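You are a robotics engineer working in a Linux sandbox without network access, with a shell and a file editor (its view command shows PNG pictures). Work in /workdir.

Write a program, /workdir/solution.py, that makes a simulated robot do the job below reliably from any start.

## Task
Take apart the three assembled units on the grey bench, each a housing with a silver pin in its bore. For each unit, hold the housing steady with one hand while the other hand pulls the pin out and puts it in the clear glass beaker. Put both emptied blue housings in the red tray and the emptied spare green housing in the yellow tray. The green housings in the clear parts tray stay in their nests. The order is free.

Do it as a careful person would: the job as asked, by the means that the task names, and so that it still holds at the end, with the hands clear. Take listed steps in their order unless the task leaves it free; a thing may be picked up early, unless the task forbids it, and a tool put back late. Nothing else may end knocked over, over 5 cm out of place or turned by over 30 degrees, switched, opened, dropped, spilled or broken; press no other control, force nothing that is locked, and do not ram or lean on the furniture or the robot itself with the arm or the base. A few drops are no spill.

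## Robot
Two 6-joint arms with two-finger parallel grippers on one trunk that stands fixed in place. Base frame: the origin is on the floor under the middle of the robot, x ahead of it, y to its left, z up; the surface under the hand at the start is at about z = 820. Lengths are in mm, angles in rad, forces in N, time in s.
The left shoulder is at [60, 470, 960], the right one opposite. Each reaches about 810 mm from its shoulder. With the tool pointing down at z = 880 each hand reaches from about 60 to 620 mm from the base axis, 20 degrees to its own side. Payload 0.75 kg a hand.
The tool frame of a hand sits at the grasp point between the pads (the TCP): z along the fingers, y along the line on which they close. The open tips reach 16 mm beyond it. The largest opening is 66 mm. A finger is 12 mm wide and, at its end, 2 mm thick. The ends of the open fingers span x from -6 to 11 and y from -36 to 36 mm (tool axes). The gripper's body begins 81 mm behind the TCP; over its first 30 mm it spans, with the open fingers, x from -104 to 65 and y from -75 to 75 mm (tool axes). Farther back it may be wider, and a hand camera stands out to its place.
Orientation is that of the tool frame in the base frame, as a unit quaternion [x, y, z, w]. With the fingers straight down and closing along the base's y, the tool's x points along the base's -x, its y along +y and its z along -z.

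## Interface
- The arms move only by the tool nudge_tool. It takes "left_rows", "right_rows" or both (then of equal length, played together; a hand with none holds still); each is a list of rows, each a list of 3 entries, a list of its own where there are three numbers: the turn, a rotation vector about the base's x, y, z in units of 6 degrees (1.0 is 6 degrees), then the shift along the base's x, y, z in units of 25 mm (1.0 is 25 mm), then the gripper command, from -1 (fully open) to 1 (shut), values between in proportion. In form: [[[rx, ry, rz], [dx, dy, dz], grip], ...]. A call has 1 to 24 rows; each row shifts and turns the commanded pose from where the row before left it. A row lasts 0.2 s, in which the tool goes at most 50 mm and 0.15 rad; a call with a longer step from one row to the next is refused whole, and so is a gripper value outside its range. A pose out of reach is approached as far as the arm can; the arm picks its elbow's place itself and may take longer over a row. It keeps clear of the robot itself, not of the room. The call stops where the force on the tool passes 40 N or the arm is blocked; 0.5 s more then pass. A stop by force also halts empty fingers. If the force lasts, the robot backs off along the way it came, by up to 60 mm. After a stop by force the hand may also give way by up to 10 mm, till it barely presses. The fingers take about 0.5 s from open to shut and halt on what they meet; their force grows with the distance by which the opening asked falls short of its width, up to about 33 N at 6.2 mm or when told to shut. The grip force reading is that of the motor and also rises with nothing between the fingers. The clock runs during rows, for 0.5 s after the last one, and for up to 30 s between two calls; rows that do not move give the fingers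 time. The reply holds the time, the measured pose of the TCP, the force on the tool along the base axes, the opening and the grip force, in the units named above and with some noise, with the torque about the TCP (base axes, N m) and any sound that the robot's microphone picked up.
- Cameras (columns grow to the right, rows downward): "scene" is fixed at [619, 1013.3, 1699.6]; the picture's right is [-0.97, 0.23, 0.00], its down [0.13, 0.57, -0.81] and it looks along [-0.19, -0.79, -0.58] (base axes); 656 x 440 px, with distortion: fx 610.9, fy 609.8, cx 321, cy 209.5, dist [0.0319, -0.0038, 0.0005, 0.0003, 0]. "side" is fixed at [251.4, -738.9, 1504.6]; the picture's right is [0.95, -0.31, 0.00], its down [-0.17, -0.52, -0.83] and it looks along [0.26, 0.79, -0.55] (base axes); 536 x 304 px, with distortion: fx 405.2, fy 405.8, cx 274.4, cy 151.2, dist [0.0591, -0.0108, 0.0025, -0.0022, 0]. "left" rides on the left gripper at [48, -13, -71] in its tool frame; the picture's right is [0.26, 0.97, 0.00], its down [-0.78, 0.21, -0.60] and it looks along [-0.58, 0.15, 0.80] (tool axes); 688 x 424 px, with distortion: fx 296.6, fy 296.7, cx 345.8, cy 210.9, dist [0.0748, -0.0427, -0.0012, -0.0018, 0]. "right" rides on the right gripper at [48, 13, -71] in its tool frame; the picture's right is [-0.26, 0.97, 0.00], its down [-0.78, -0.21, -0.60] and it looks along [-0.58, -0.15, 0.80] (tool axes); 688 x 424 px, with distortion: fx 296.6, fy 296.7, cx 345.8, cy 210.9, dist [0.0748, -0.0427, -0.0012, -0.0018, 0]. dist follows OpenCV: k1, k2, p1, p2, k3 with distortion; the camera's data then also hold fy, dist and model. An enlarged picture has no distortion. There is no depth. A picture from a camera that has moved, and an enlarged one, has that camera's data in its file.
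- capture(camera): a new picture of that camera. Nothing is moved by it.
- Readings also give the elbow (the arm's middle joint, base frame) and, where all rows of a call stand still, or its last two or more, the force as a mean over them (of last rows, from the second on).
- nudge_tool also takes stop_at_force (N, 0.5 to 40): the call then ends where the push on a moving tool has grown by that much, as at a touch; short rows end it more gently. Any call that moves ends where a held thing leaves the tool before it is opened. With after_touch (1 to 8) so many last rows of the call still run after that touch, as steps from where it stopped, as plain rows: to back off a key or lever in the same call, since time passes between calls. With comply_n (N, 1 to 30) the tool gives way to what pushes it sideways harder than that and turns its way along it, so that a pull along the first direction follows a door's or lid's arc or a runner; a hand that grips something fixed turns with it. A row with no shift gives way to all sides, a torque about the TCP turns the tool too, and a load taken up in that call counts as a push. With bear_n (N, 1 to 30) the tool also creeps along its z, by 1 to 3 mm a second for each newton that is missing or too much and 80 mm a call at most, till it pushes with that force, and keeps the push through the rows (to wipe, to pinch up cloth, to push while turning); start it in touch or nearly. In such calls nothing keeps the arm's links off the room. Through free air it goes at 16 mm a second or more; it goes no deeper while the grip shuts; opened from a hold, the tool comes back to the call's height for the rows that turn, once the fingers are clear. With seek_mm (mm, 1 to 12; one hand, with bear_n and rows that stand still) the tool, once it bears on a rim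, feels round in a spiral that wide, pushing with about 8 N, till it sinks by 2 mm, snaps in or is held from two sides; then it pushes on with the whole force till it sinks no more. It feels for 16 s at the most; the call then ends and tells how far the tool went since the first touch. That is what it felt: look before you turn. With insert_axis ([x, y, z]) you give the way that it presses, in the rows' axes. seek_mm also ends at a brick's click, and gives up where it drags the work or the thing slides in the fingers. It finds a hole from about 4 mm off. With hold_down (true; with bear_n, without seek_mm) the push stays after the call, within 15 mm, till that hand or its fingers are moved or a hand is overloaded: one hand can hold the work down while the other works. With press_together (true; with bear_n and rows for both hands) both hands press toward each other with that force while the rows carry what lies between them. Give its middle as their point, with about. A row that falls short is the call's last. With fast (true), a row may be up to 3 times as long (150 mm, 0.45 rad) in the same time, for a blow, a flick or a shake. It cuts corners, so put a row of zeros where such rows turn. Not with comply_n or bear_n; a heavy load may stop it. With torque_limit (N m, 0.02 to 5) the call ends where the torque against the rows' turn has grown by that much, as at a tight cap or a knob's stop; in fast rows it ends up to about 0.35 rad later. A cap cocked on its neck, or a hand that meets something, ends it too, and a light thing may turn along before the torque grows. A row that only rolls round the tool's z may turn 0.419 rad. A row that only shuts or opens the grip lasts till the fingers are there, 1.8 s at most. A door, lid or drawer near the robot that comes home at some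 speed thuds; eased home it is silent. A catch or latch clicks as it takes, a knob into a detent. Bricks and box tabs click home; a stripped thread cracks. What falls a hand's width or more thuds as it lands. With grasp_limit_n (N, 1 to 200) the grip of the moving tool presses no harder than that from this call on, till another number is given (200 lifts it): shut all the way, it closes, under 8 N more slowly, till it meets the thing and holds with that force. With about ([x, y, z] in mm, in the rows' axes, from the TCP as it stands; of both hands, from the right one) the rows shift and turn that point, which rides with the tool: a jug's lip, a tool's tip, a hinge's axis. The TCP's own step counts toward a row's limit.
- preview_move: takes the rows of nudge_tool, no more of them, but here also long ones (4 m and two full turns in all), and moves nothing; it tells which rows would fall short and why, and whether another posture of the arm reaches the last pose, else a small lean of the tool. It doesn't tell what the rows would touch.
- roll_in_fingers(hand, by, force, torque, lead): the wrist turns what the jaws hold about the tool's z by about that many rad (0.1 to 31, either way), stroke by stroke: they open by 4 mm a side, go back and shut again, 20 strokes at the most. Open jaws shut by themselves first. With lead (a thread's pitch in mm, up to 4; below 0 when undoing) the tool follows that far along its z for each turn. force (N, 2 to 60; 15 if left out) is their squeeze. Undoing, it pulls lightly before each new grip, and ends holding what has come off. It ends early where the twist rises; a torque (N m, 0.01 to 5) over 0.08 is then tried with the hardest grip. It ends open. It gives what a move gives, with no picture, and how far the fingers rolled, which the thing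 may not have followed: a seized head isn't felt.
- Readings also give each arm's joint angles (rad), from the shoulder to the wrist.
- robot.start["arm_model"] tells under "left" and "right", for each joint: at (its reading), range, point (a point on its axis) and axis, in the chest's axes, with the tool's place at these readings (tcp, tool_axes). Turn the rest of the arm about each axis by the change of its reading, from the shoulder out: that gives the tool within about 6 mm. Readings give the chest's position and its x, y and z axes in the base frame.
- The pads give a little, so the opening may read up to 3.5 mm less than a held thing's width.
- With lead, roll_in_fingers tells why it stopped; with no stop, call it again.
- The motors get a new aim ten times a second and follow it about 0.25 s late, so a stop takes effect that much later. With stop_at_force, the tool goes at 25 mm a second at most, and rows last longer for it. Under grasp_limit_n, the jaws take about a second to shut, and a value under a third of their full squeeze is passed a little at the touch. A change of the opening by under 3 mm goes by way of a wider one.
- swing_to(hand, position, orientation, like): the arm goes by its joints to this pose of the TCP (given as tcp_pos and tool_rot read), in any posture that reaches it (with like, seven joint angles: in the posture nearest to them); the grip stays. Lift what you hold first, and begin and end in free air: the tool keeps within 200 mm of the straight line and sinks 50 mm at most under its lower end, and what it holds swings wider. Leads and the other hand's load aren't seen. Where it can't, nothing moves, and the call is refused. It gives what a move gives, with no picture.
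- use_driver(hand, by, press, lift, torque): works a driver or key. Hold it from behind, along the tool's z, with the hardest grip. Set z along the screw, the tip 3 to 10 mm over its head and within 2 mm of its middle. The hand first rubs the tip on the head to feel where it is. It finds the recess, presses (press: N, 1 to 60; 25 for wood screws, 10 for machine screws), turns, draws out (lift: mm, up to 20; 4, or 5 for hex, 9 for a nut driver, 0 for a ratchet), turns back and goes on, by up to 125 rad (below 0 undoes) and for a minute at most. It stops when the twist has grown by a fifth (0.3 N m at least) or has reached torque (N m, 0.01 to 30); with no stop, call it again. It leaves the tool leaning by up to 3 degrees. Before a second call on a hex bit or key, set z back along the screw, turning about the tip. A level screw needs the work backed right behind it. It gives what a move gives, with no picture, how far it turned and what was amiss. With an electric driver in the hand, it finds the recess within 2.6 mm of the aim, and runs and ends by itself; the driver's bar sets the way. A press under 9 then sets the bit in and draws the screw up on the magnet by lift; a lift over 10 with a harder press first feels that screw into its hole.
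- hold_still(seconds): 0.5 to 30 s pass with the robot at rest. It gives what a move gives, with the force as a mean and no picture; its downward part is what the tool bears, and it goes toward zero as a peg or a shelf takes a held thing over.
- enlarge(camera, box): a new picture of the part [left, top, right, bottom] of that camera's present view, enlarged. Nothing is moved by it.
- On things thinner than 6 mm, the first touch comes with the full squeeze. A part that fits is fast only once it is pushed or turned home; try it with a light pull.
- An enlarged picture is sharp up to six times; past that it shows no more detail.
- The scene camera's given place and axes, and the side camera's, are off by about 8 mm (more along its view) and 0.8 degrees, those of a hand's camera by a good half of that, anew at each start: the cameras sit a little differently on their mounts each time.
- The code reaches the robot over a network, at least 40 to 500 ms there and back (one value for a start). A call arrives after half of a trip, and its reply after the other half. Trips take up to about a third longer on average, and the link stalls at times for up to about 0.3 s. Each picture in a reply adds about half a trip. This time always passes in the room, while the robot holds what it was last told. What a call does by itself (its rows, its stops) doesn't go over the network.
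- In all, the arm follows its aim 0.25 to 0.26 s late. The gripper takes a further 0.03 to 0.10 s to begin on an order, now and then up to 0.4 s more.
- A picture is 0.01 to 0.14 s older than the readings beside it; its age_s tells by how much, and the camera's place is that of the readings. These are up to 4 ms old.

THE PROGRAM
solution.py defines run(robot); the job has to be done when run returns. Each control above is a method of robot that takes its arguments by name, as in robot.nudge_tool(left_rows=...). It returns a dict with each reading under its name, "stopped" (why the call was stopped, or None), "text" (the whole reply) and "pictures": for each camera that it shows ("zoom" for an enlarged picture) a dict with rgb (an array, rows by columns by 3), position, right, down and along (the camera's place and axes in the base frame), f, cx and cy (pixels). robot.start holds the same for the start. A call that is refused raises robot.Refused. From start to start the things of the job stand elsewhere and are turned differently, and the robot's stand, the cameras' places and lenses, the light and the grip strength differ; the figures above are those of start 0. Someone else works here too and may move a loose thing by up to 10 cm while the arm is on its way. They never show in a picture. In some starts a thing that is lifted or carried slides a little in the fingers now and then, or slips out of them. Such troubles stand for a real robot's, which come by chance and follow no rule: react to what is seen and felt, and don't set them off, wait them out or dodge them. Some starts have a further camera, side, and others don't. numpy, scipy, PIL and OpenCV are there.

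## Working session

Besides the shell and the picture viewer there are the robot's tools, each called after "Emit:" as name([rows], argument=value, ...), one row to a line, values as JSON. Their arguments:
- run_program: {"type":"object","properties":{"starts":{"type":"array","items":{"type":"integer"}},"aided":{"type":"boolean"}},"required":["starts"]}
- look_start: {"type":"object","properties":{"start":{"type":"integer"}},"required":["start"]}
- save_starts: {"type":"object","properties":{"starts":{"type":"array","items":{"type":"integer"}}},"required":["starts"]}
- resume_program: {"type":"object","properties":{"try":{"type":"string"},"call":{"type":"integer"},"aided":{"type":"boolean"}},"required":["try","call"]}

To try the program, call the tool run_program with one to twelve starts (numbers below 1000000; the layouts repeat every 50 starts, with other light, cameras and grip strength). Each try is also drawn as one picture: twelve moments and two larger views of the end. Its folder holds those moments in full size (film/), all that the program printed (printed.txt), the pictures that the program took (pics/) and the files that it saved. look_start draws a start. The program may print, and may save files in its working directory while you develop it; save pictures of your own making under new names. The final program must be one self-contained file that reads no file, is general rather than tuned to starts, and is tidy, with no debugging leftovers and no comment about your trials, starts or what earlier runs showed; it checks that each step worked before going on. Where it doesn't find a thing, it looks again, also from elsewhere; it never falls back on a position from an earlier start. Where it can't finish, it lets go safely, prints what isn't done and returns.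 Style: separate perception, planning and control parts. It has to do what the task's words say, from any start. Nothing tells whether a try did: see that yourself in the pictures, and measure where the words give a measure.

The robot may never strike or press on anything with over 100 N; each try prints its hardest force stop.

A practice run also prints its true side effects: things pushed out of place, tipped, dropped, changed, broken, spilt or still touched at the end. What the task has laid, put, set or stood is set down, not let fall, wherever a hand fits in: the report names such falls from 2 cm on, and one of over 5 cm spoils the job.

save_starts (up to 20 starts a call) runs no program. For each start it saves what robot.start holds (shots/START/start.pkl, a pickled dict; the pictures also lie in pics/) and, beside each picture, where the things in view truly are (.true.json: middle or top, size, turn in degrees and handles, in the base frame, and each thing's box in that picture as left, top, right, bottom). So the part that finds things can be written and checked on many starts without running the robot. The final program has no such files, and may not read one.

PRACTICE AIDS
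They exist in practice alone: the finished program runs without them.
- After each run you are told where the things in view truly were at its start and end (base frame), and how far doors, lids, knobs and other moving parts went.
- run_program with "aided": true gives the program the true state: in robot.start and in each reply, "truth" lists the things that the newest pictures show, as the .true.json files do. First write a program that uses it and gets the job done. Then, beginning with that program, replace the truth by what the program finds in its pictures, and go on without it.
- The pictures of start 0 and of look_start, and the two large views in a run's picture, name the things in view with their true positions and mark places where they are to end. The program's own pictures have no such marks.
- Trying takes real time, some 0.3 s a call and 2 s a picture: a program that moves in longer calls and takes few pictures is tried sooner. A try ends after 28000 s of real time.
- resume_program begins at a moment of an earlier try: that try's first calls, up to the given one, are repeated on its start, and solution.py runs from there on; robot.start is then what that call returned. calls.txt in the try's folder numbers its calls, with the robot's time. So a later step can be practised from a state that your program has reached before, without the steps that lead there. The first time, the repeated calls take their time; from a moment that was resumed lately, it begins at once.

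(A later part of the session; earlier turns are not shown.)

```bash
cd /workdir; ls; wc -l src/*.py; cat src/a_head.py src/b_perc.py
```

```text
dev
lay.py
pics
runs
shots
solution.py
src
start0
   248 src/a_head.py
   294 src/b_perc.py
   227 src/c_glass.py
   409 src/d_world.py
   568 src/e_plan.py
   190 src/f_drive.py
   357 src/g_task.py
   117 src/z_dev.py
  2410 total
"""Take apart three pin-and-housing units with two arms.

One hand holds a housing by its flange while the other draws the pin and stands it in the
beaker; the emptied housing then goes to the tray for its colour. Lengths are in mm and angles
in degrees. The world frame is the robot's base frame with the bench top at z = BENCH.
"""
import collections
import contextlib
import functools
import itertools
from dataclasses import dataclass

import cv2
import numpy as np
from scipy import ndimage
from scipy.spatial import ConvexHull, cKDTree
from scipy.spatial.transform import Rotation

# ======================================================================================
# Dimensions and geometry
# ======================================================================================

BENCH = 820.0
UP = np.array([0.0, 0.0, 1.0])
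WORK_AREA = ((220.0, 810.0), (-400.0, 400.0))
TWO_HANDED_REACH = 640.0  # no unit stands farther ahead than this

FLANGE_LENGTH, FLANGE_WIDTH, FLANGE_HEIGHT = 58.0, 48.0, 4.7
BOSS_RADIUS = {"blue": 18.1, "green": 20.0}
BOSS_HEIGHT = {"blue": 23.0, "green": 20.0}
BORE_RADIUS = 13.8
PIN_RADIUS = 12.5
PIN_LENGTH = {"blue": 57.0, "green": 48.0}
TRAY_WIDTH, TRAY_LENGTH, TRAY_HEIGHT, TRAY_FLOOR, TRAY_TAPER = 125.0, 190.0, 35.0, 3.0, 5.5
TRAY_FOR = {"blue": "red", "green": "yellow"}
HOW_MANY = {"red": 1, "yellow": 1, "blue": 2, "green": 1}
BEAKER_RIM, BEAKER_BORE, BEAKER_SPOUT = 34.6, 31.5, 40.0  # radii
BEAKER_HEIGHT, BEAKER_FLOOR = 94.0, 3.5
AT_WALL = 18.5  # how far from the beaker's axis a pin stands when it touches the wall

SIDES = {"left": 1, "right": -1}
UPPER_ARM, FOREARM, WRIST_TO_TOOL = 305.9, 300.0, 200.0
FULL_OPENING = 66.0
TIPS = np.array([3.7, 0.0, 16.4])  # midway between the fingers' ends, in the tool frame
PADS = np.array([3.7, 0.0, 11.0])  # where round things are gripped


class Setback(Exception):
    """A step did not work, or cannot be done as things stand."""


def turn(vector):
    """The rotation matrix of a rotation vector."""
    return cv2.Rodrigues(np.radians(np.asarray(vector, float)))[0]


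def turn_between(start, end):
    """The rotation vector, in world axes, that takes one orientation to another."""
    return Rotation.from_matrix(end @ start.T).as_rotvec(degrees=True)


def wrap(angle, period=360.0):
    return (angle + period / 2) % period - period / 2


def bearing(vector):
    return float(np.degrees(np.arctan2(vector[1], vector[0])))


def along(heading):
    return np.array([np.cos(np.radians(heading)), np.sin(np.radians(heading)), 0.0])


def length(vector):
    return float(np.linalg.norm(vector))


def unit_vectors(vectors):
    return vectors / np.maximum(np.linalg.norm(vectors, axis=-1, keepdims=True), 1e-9)


@dataclass(frozen=True, eq=False)
class Pose:
    """A rigid placement: origin p, axes in the columns of R."""
    p: np.ndarray
    R: np.ndarray

    def place(self, points):
        return np.asarray(points) @ self.R.T + self.p

    def local(self, points):
        return (np.asarray(points) - self.p) @ self.R

    def __matmul__(self, other):
        return Pose(self.place(other.p), self.R @ other.R)

    def inverse(self):
        return Pose(-self.p @ self.R, self.R.T)

    def shifted(self, by):
        return Pose(self.p + by, self.R)

    def turned(self, by, pivot):
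        rotation = turn(by)
        return Pose(pivot + rotation @ (self.p - pivot), rotation @ self.R)

    def varied(self, change):
        """Turned about its origin by change[:3] and shifted by change[3:]."""
        return Pose(self.p + change[3:], turn(change[:3]) @ self.R)

    def change_to(self, other):
        return np.r_[turn_between(self.R, other.R), other.p - self.p]

    @property
    def yaw(self):
        return bearing(self.R[:, 0])


def standing(x, y, yaw=0.0, z=BENCH):
    return Pose(np.array([x, y, z], float), turn([0, 0, yaw]))


def circle(radius, z=0.0, count=28):
    angles = np.arange(count) * 2 * np.pi / count
    return np.c_[radius * np.cos(angles), radius * np.sin(angles), np.full(count, z)]


def cylinder(radius, low, high):
    return np.vstack([circle(radius * 1.003, low), circle(radius * 1.003, high)])


def rounded_rectangle(size_x, size_y, radius, z):
    corners = []
    for quarter, (sx, sy) in enumerate(((1, 1), (-1, 1), (-1, -1), (1, -1))):
        angles = np.linspace(0, np.pi / 2, 5) + quarter * np.pi / 2
        corners.append(np.c_[sx * (size_x / 2 - radius) + radius * np.cos(angles),
                             sy * (size_y / 2 - radius) + radius * np.sin(angles), np.full(5, z)])
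    return np.vstack(corners)


def rectangle_gap(points, size_x, size_y, radius):
    over = np.abs(points[:, :2]) - [size_x / 2 - radius, size_y / 2 - radius]
    return np.hypot(*np.maximum(over, 0).T) + np.minimum(over.max(1), 0) - radius


def box(xs, ys, zs):
    return np.array(list(itertools.product(xs, ys, zs)), float)


def solid_parts(colour):
    """The convex parts of the housing or tray of this colour, in its own frame."""
    if colour in TRAY_FOR:
        flange = [rounded_rectangle(FLANGE_LENGTH, FLANGE_WIDTH, 8, z) for z in (0, FLANGE_HEIGHT)]
        return [np.vstack(flange), cylinder(BOSS_RADIUS[colour], FLANGE_HEIGHT, BOSS_HEIGHT[colour])]
    foot = rounded_rectangle(TRAY_WIDTH - 2 * TRAY_TAPER, TRAY_LENGTH - 2 * TRAY_TAPER, 14, 0)
    rim = [rounded_rectangle(TRAY_WIDTH, TRAY_LENGTH, 12, z) for z in (TRAY_HEIGHT - 1, TRAY_HEIGHT)]
    return [np.vstack([np.linspace(ring, np.roll(ring, 1, 0), 4)[:3].reshape(-1, 3) for ring in [foot] + rim])]


SOLIDS = {colour: solid_parts(colour) for colour in HOW_MANY}
PIN_SOLID = {colour: cylinder(PIN_RADIUS, 0, PIN_LENGTH[colour]) for colour in TRAY_FOR}


def finger_parts(sign):
    """The convex parts of a shut finger in the tool frame: its blade and its root."""
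    end, middle = (TIPS[2], (-1.3, 8.7), (0, 1.7)), (-30, (-18, 19), (4, 24))
    root, foot = (-48, (-26, 30), (6, 26)), (-72, (-17, 23), (6, 26))
    return [np.vstack([box(xs, sign * np.array(ys), [z]) for z, xs, ys in sections])
            for sections in ((end, middle), (middle, root, foot))]


def body_parts(side):
    """The convex parts of a hand behind its fingers, with its cameras, in the tool frame."""
    camera = ((-36, -113), (-36, -132), (-68, -135), (-106, -121), (-106, -114), (-96, -93), (-55, -110))
    return [box((-17, 23), (-75, 75), (-70, -96)),
            np.vstack([box((-22, 26), (-75, 75), (-93, -98)), box((-30, 36), (-30, 30), (-93, -98))]),
            box((-38, 16), (-20, 20), (-82, -135)),
            box((-22, 22), (-28, 28), (-130, -215)),
            box((20, 65), np.array([-11, 11]) - 15 * side, (-67, -89)),
            np.vstack([box([x], (-22, 22), [z]) for x, z in camera])]


class Linkage:
    """An arm's kinematics. A posture is (waist, shoulder, elbow, forearm roll, pitch, tool roll),
    all zero with the arm straight up."""

    def __init__(self, shoulder):
        self.shoulder = np.asarray(shoulder, float)

    def forearm(self, posture):
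        """The frame at the elbow whose z runs to the wrist."""
        waist = turn([0, 0, posture[0]])
        elbow = self.shoulder + waist @ turn([0, posture[1], 0])[:, 2] * UPPER_ARM
        return Pose(elbow, waist @ turn([0, posture[1] + posture[2], 0]))

    def tool(self, posture):
        forearm = self.forearm(posture)
        axes = forearm.R @ turn([0, 0, posture[3]]) @ turn([0, posture[4], 0]) @ turn([0, 0, posture[5]])
        return Pose(forearm.place(FOREARM * UP) + axes[:, 2] * WRIST_TO_TOOL, axes)

    def posture(self, tool):
        """The posture with the elbow up and a positive pitch; a straight arm if out of reach."""
        wrist = tool.p - tool.R[:, 2] * WRIST_TO_TOOL - self.shoulder
        cosine = (wrist @ wrist - UPPER_ARM ** 2 - FOREARM ** 2) / (2 * UPPER_ARM * FOREARM)
        elbow = np.arccos(np.clip(cosine, -1, 1))
        shoulder = (np.arctan2(np.hypot(*wrist[:2]), wrist[2])
                    - np.arctan2(FOREARM * np.sin(elbow), UPPER_ARM + FOREARM * np.cos(elbow)))
        arm = [bearing(wrist), np.degrees(shoulder), np.degrees(elbow)]
        rest = self.forearm(arm).R.T @ tool.R
        pitch = np.degrees(np.arccos(np.clip(rest[2, 2], -1, 1)))
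        return np.array(arm + [bearing(rest[:, 2]), pitch, bearing(rest[2] * [-1, 1, 1])])

    def levers(self, posture):
        """The lever (m) by which the arm's weight, in units of the hand's, turns each joint."""
        forearm, tool = self.forearm(posture), self.tool(posture)
        elbow, wrist, hand = (point - self.shoulder for point in
                              (forearm.p, forearm.place(FOREARM * UP), tool.place(-100 * UP)))
        axes = [forearm.R[:, 1], forearm.R[:, 1], forearm.R[:, 2], forearm.R @ along(posture[3] + 90)]
        spans = [hand + 0.1 * wrist + 0.35 * elbow, hand + 0.1 * wrist - 1.1 * elbow, hand - wrist, hand - wrist]
        return np.r_[0, (axes * np.cross(UP, spans)).sum(1) / 1000, 0]


def slopes(function, x):
    """A function's value and Jacobian."""
    value = function(x)
    return value, np.array([function(x + 1e-3 * step) - value for step in np.eye(len(x))]).T / 1e-3


def robust_weights(misfit, scale):
    """Neighbouring points of an outline are not independent, so they count as 30 at most."""
    return min(1, 30 / len(misfit)) / max(1, scale / 4) ** 2 / (1 + (misfit / scale) ** 2)


def solve(residuals, spread, scales, start=None, rounds=5):
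    """Robust least squares with a zero-mean Gaussian prior; residuals are in units of their noise."""
    prior = 1 / np.asarray(spread, float) ** 2
    x = np.zeros(len(prior)) if start is None else np.array(start, float)
    for scale in scales:
        for _ in range(rounds):
            misfit, jacobian = slopes(residuals, x)
            weighted = jacobian.T * robust_weights(misfit, scale)
            step = np.linalg.solve(np.diag(prior) + weighted @ jacobian, -prior * x - weighted @ misfit)
            x += step
            if np.abs(step).max() < 0.02 * scale:
                break
    return x


# ======================================================================================
# Perception: pictures
# ======================================================================================

NEAREST = 12.0  # what is closer to a camera's plane than this is out of its field
GRAIN = {"housing": 0.17, "tray": 0.5, "beaker": 0.35}  # how closely outlines keep to their models


class View:
    """A white-balanced picture, its lens, and the camera model that tells where it was taken."""

    def __init__(self, picture, camera):
        self.camera = camera
        self.posture = None  # of the arm that carries the camera
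        self.image = white_balanced(picture["rgb"])
        self.size = np.array(self.image.shape[1::-1])
        self.f = picture["f"]
        self.lens = np.array([[self.f, 0, picture["cx"]],
                              [0, picture.get("fy", self.f), picture["cy"]], [0, 0, 1.0]])
        self.distortion = np.array(picture.get("dist", np.zeros(5)), float)
        axes = np.array([picture["right"], picture["down"], picture["along"]], float).T
        self.stated = Pose(np.array(picture["position"], float), Rotation.from_matrix(axes).as_matrix())
        self.brightness = self.image.max(2)
        black = (self.brightness < 88) & (self.brightness - self.image.min(2) < 8 + 0.15 * self.brightness)
        self.hidden = self.nearly_hidden = np.zeros(black.shape, bool)
        self.hide(ndimage.binary_opening(black, np.ones((7, 7))))  # the robot is nearly black

    def hide(self, mask):
        self.hidden = self.hidden | mask
        self.nearly_hidden = ndimage.binary_dilation(self.hidden, iterations=4)

    def covered_by(self, parts):
        """The mask of convex parts that are given in the camera's frame."""
        mask = np.zeros(self.hidden.shape, np.uint8)
        for part in parts:
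            edges = np.linspace(part[:, None], part[None], 7).reshape(-1, 3) if len(part) < 30 else part
            outline = silhouette(edges) * np.diag(self.lens)[:2] + self.lens[:2, 2]
            cv2.fillConvexPoly(mask, np.round(outline).astype(np.int32), 1)
        return mask > 0

    @property
    def pose(self):
        return self.camera.viewpoint(self, self.camera.errors)

    def pixels(self, points, pose=None):
        """Where world points appear; those behind the camera or far outside its field at -1e4."""
        local = (pose or self.pose).local(points)
        flat = local[..., :2] / np.maximum(local[..., 2:], 1e-3)
        x, y = flat[..., 0], flat[..., 1]
        square = x * x + y * y
        k1, k2, p1, p2, k3 = self.distortion
        radial = 1 + square * (k1 + square * (k2 + square * k3))
        bent = np.stack([x * radial + 2 * p1 * x * y + p2 * (square + 2 * x * x),
                         y * radial + p1 * (square + 2 * y * y) + 2 * p2 * x * y], -1)
        return np.where(square[..., None] < 2.2, bent * np.diag(self.lens)[:2] + self.lens[:2, 2], -1e4)

    def flatten(self, pixels):
        """Pixels as undistorted coordinates on the plane one unit before the camera."""
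        pixels = np.asarray(pixels, float).reshape(-1, 1, 2)
        return cv2.undistortPoints(pixels, self.lens, self.distortion).reshape(-1, 2)

    def on_level(self, pixel, z):
        """Where the ray of a pixel meets the level z."""
        pose = self.pose
        ray = pose.R @ np.r_[self.flatten(pixel)[0], 1.0]
        return pose.p + ray * (z - pose.p[2]) / min(ray[2], -1e-3)

    def scale_at(self, point):
        """Pixels per mm at a world point."""
        return self.f / max(self.pose.local(point)[2], 1.0)

    def shows(self, pixels):
        """Which of these pixels lie in the picture and are not hidden by the robot or its load."""
        inside = ((pixels > 1) & (pixels < self.size - 2)).all(-1)
        return inside & (sample(self.nearly_hidden, pixels) < 0.5)


def white_balanced(rgb):
    """The picture scaled so that its grey parts, mostly the bench, are (150, 150, 150)."""
    image = np.asarray(rgb, np.float32)
    few = image[::4, ::4].reshape(-1, 3)
    high, low = few.max(1), few.min(1)
    grey = few[(high > 75) & (high < 240) & (high - low < 0.33 * high)]
    return image * (150 / np.median(grey, 0)) if len(grey) > 100 else image


def sample(picture, pixels):
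    """Bilinear values of a one-channel picture; zero outside it."""
    return ndimage.map_coordinates(picture, [pixels[..., 1], pixels[..., 0]], np.float32, order=1)


def colour_score(image, colour):
    """Positive on things of this colour; it passes zero at their edge."""
    red, green, blue = np.moveaxis(image, -1, 0)
    if colour == "blue":
        return blue - 1.3 * np.maximum(red, green) - 8
    if colour == "green":
        return np.minimum(green - 1.45 * red - 12, 3 * (green - blue) + 10)
    if colour == "red":
        return red - 1.5 * np.maximum(green, blue) - 8
    return np.minimum(red, 1.15 * green) - 1.6 * blue - 8


def edge_of(mask, score):
    """The sub-pixel points on the mask's border at which the score passes zero."""
    points = []
    for dy, dx in ((1, 0), (0, 1)):
        height, width = mask.shape[0] - dy, mask.shape[1] - dx
        first, second = score[:height, :width], score[dy:, dx:]
        y, x = np.nonzero((mask[:height, :width] != mask[dy:, dx:]) & (first * second < 0))
        share = first[y, x] / (first[y, x] - second[y, x])
        points.append(np.c_[x + dx * share, y + dy * share])
    return np.vstack(points)


def thinned(points, count):
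    return points[np.linspace(0, len(points) - 1, min(count, len(points))).astype(int)]


def convex_outline(flat):
    return flat[cv2.convexHull((flat * 1000).astype(np.float32), returnPoints=False).ravel()]


def silhouette(points):
    """The convex outline of points in a camera's frame, on the plane one unit before it."""
    points = points[points[:, 2] > min(NEAREST, np.median(points[:, 2]))]
    return convex_outline(points[:, :2] / np.maximum(points[:, 2:], 1.0))


def outside_by(outline, points):
    """The signed distance of points from a convex outline."""
    edges = np.roll(outline, -1, 0) - outline
    normals = edges[:, ::-1] * [1, -1] / np.maximum(np.hypot(*edges.T), 1e-12)[:, None]
    return (points @ normals.T - (normals * outline).sum(1)).max(1)


@dataclass(eq=False)
class Blob:
    middle: np.ndarray
    area: int
    edge: np.ndarray  # flattened, without the stretches that the robot or the border cuts


def find_blobs(view, colour):
    score = colour_score(view.image, colour)
    labels, _ = ndimage.label(ndimage.binary_closing(score > 0) | (score > 0))
    blobs = []
    for label, window in enumerate(ndimage.find_objects(labels), 1):
        window = tuple(slice(max(0, span.start - 2), span.stop + 2) for span in window)
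        mask = labels[window] == label
        if mask.sum() < 60:
            continue
        corner = np.array([window[1].start, window[0].start])
        framed = np.pad(mask, 1)
        framed[0] = corner[1] == 0  # a hole that the picture's top cuts is still a hole
        mask = ndimage.binary_fill_holes(framed)[1:-1, 1:-1]
        edge = edge_of(mask, score[window]) + corner
        edge = edge[view.shows(edge)]
        if len(edge) >= 24:
            blobs.append(Blob(np.argwhere(mask).mean(0)[::-1] + corner, int(mask.sum()), view.flatten(edge)))
    return blobs


class Sighting:
    """The pose at which the silhouette of some convex parts fits edge points of one view.

    Points that an occluder, a convex part given in the same frame, may explain are left out.
    """

    def __init__(self, view, parts, edge, pose, occluder=None, grain=GRAIN["housing"]):
        self.view, self.parts, self.occluder, self.pose = view, parts, occluder, pose
        self.camera = view.pose
        self.edge = self.used = thinned(edge, 160)
        self.distance = length(pose.p - self.camera.p)
        self.noise = max(0.4 / view.f, grain / self.distance)
        self.swell = 0.0  # blur makes a whole outline a little too wide or too narrow

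    def misfit(self, pose, swell):
        relative = self.camera.inverse() @ pose
        gaps = [outside_by(silhouette(relative.place(part)), self.used) for part in self.parts]
        return np.min(gaps, 0) / self.noise - swell

    def gaps(self):
        """How far each edge point lies outside the outline, in mm."""
        return self.misfit(self.pose, self.swell) * self.noise * self.distance

    def refine(self, spread, errors, rounds=5):
        """Fit within the spread of (turn, shift), allowing for each of these errors (mm) in turn.

        While the error is large, only the outermost points count: labels and shadows leave edges inside.
        """
        start, change = self.pose, np.zeros(7)
        outermost = outside_by(convex_outline(self.edge), self.edge) > -1.5 / self.distance
        for error in errors:
            usable = outermost | (error == 0)
            if self.occluder is not None:
                outline = silhouette(self.camera.local(self.pose.place(self.occluder)))
                usable &= outside_by(outline, self.edge) > 3 * self.noise
            self.used = self.edge[usable] if usable.sum() > 12 else self.edge
            scale = max(1.5, error / self.distance / self.noise)
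            change = solve(lambda x: self.misfit(start.varied(x[1:]), x[0]), np.r_[1.0, spread],
                           [scale], change, rounds)
            self.pose, self.swell = start.varied(change[1:]), change[0]
        return self

    @property
    def agreement(self):
        """The share of the edge that lies on the outline."""
        return float(np.mean(np.abs(self.misfit(self.pose, self.swell)) < 2.5))

    @property
    def spill(self):
        """The share of the edge that lies outside the outline, which no shadow or label explains."""
        return float(np.mean(self.misfit(self.pose, self.swell) > 4))

    @property
    def coverage(self):
        """The share of the whole outline that the edge confirms."""
        outline = silhouette(self.camera.local(self.pose.place(np.vstack(self.parts))))
        offsets = self.used[np.abs(self.misfit(self.pose, self.swell)) < 2.5] - outline.mean(0)
        offsets = offsets @ np.linalg.inv(np.linalg.cholesky(np.cov(outline.T) + 1e-12 * np.eye(2))).T
        sectors = np.bincount(np.floor(np.arctan2(*offsets.T) / np.pi * 8).astype(int) % 16, minlength=16)
        return float(np.mean(sectors >= 2))

    @property
    def convincing(self):
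        return self.coverage > 0.5 and self.agreement > 0.5 and self.spill < 0.15

    def as_measurement(self):
        """(W, b) such that W @ change + b is the fit's whitened misfit for a change of the pose."""
        misfit, jacobian = slopes(lambda x: self.misfit(self.pose.varied(x[1:]), x[0]),
                                  np.r_[self.swell, np.zeros(6)])
        rows = np.c_[jacobian, misfit] * np.sqrt(robust_weights(misfit, 1.5))[:, None]
        triangle = np.linalg.qr(np.vstack([rows, np.r_[1.0, np.zeros(6), self.swell]]), "r")
        return triangle[1:7, 1:7], triangle[1:7, 7]


def fit_blob(view, blob, colour, occluder, spread, level=BENCH):
    """The best fit of an upright housing or tray to a blob, whatever its place and yaw."""
    size = 20 if colour in TRAY_FOR else 60
    x, y, _ = view.on_level(blob.middle, level + size / 2.5)
    fits = [Sighting(view, SOLIDS[colour], blob.edge, standing(x, y, yaw, level), occluder)
            .refine([1e-3, 1e-3, 90, 150, 150, 1e-3], (size, size / 5), rounds=3) for yaw in (0, 45, 90, 135)]
    best = min(fits, key=lambda fit: np.log1p(np.abs(fit.misfit(fit.pose, fit.swell)) / 3).mean())
    return best.refine([spread[0], spread[1], 90, 150, 150, spread[5]], (size / 5, size / 15, 0))


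# ---- The hand cameras' true place on the hands, from the fingers in their pictures ----

def finger_end(sign):
    """The last 35 mm of a fully open finger, in the tool frame."""
    half = FULL_OPENING / 2
    return np.vstack([box((-1.3, 8.7), sign * (half + np.array([0, 1.65])), [TIPS[2]]),
                      box((-13.2, 16.1), sign * (half + np.array([3.1, 15.9])), [TIPS[2] - 35])])


def fit_mount(views, nominal):
    """The camera's pose in the tool frame, and how well it fits, from views with open fingers.

    The fingers stay put while the background changes, so the brightest of several views shows them
    on a light ground.
    """
    view = views[0]
    score = 95 - np.max([other.brightness for other in views], 0)
    labels, _ = ndimage.label(ndimage.binary_opening(score > 0, iterations=2))
    large = np.bincount(labels.ravel()) > 6000
    large[0] = False
    mask = ndimage.binary_dilation(large[labels], iterations=3) & (score > 0)
    edge = edge_of(ndimage.binary_fill_holes(mask), score)
    fingers, tips = [], []
    for sign in (-1, 1):
        end, root = view.pixels(finger_end(sign).reshape(2, 4, 3).mean(1), nominal)
        near = edge[np.linalg.norm(edge - end, axis=1) < 80]
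        if len(near) < 40:
            return nominal, 0.0
        tip = near[np.argmax(near @ (end - root))]
        tips.append((finger_end(sign)[:4].mean(0), tip))
        fingers.append((finger_end(sign),
                        view.flatten(thinned(edge[np.linalg.norm(edge - tip, axis=1) < 90], 150))))

    def tip_misfit(change):
        return np.concatenate([view.pixels(point, nominal.varied(change)) - tip for point, tip in tips]) / 4

    def misfit(change):
        camera = nominal.varied(change)
        return np.concatenate([outside_by(silhouette(camera.local(finger)), points)
                               for finger, points in fingers]) * view.f / 0.3

    spread = [0.3] * 3 + [3.5] * 3
    change = solve(tip_misfit, spread, (10,))
    change = solve(misfit, spread, (20, 6, 2), change, rounds=8)
    return nominal.varied(change), float(np.mean(np.abs(misfit(change)) < 2))
```

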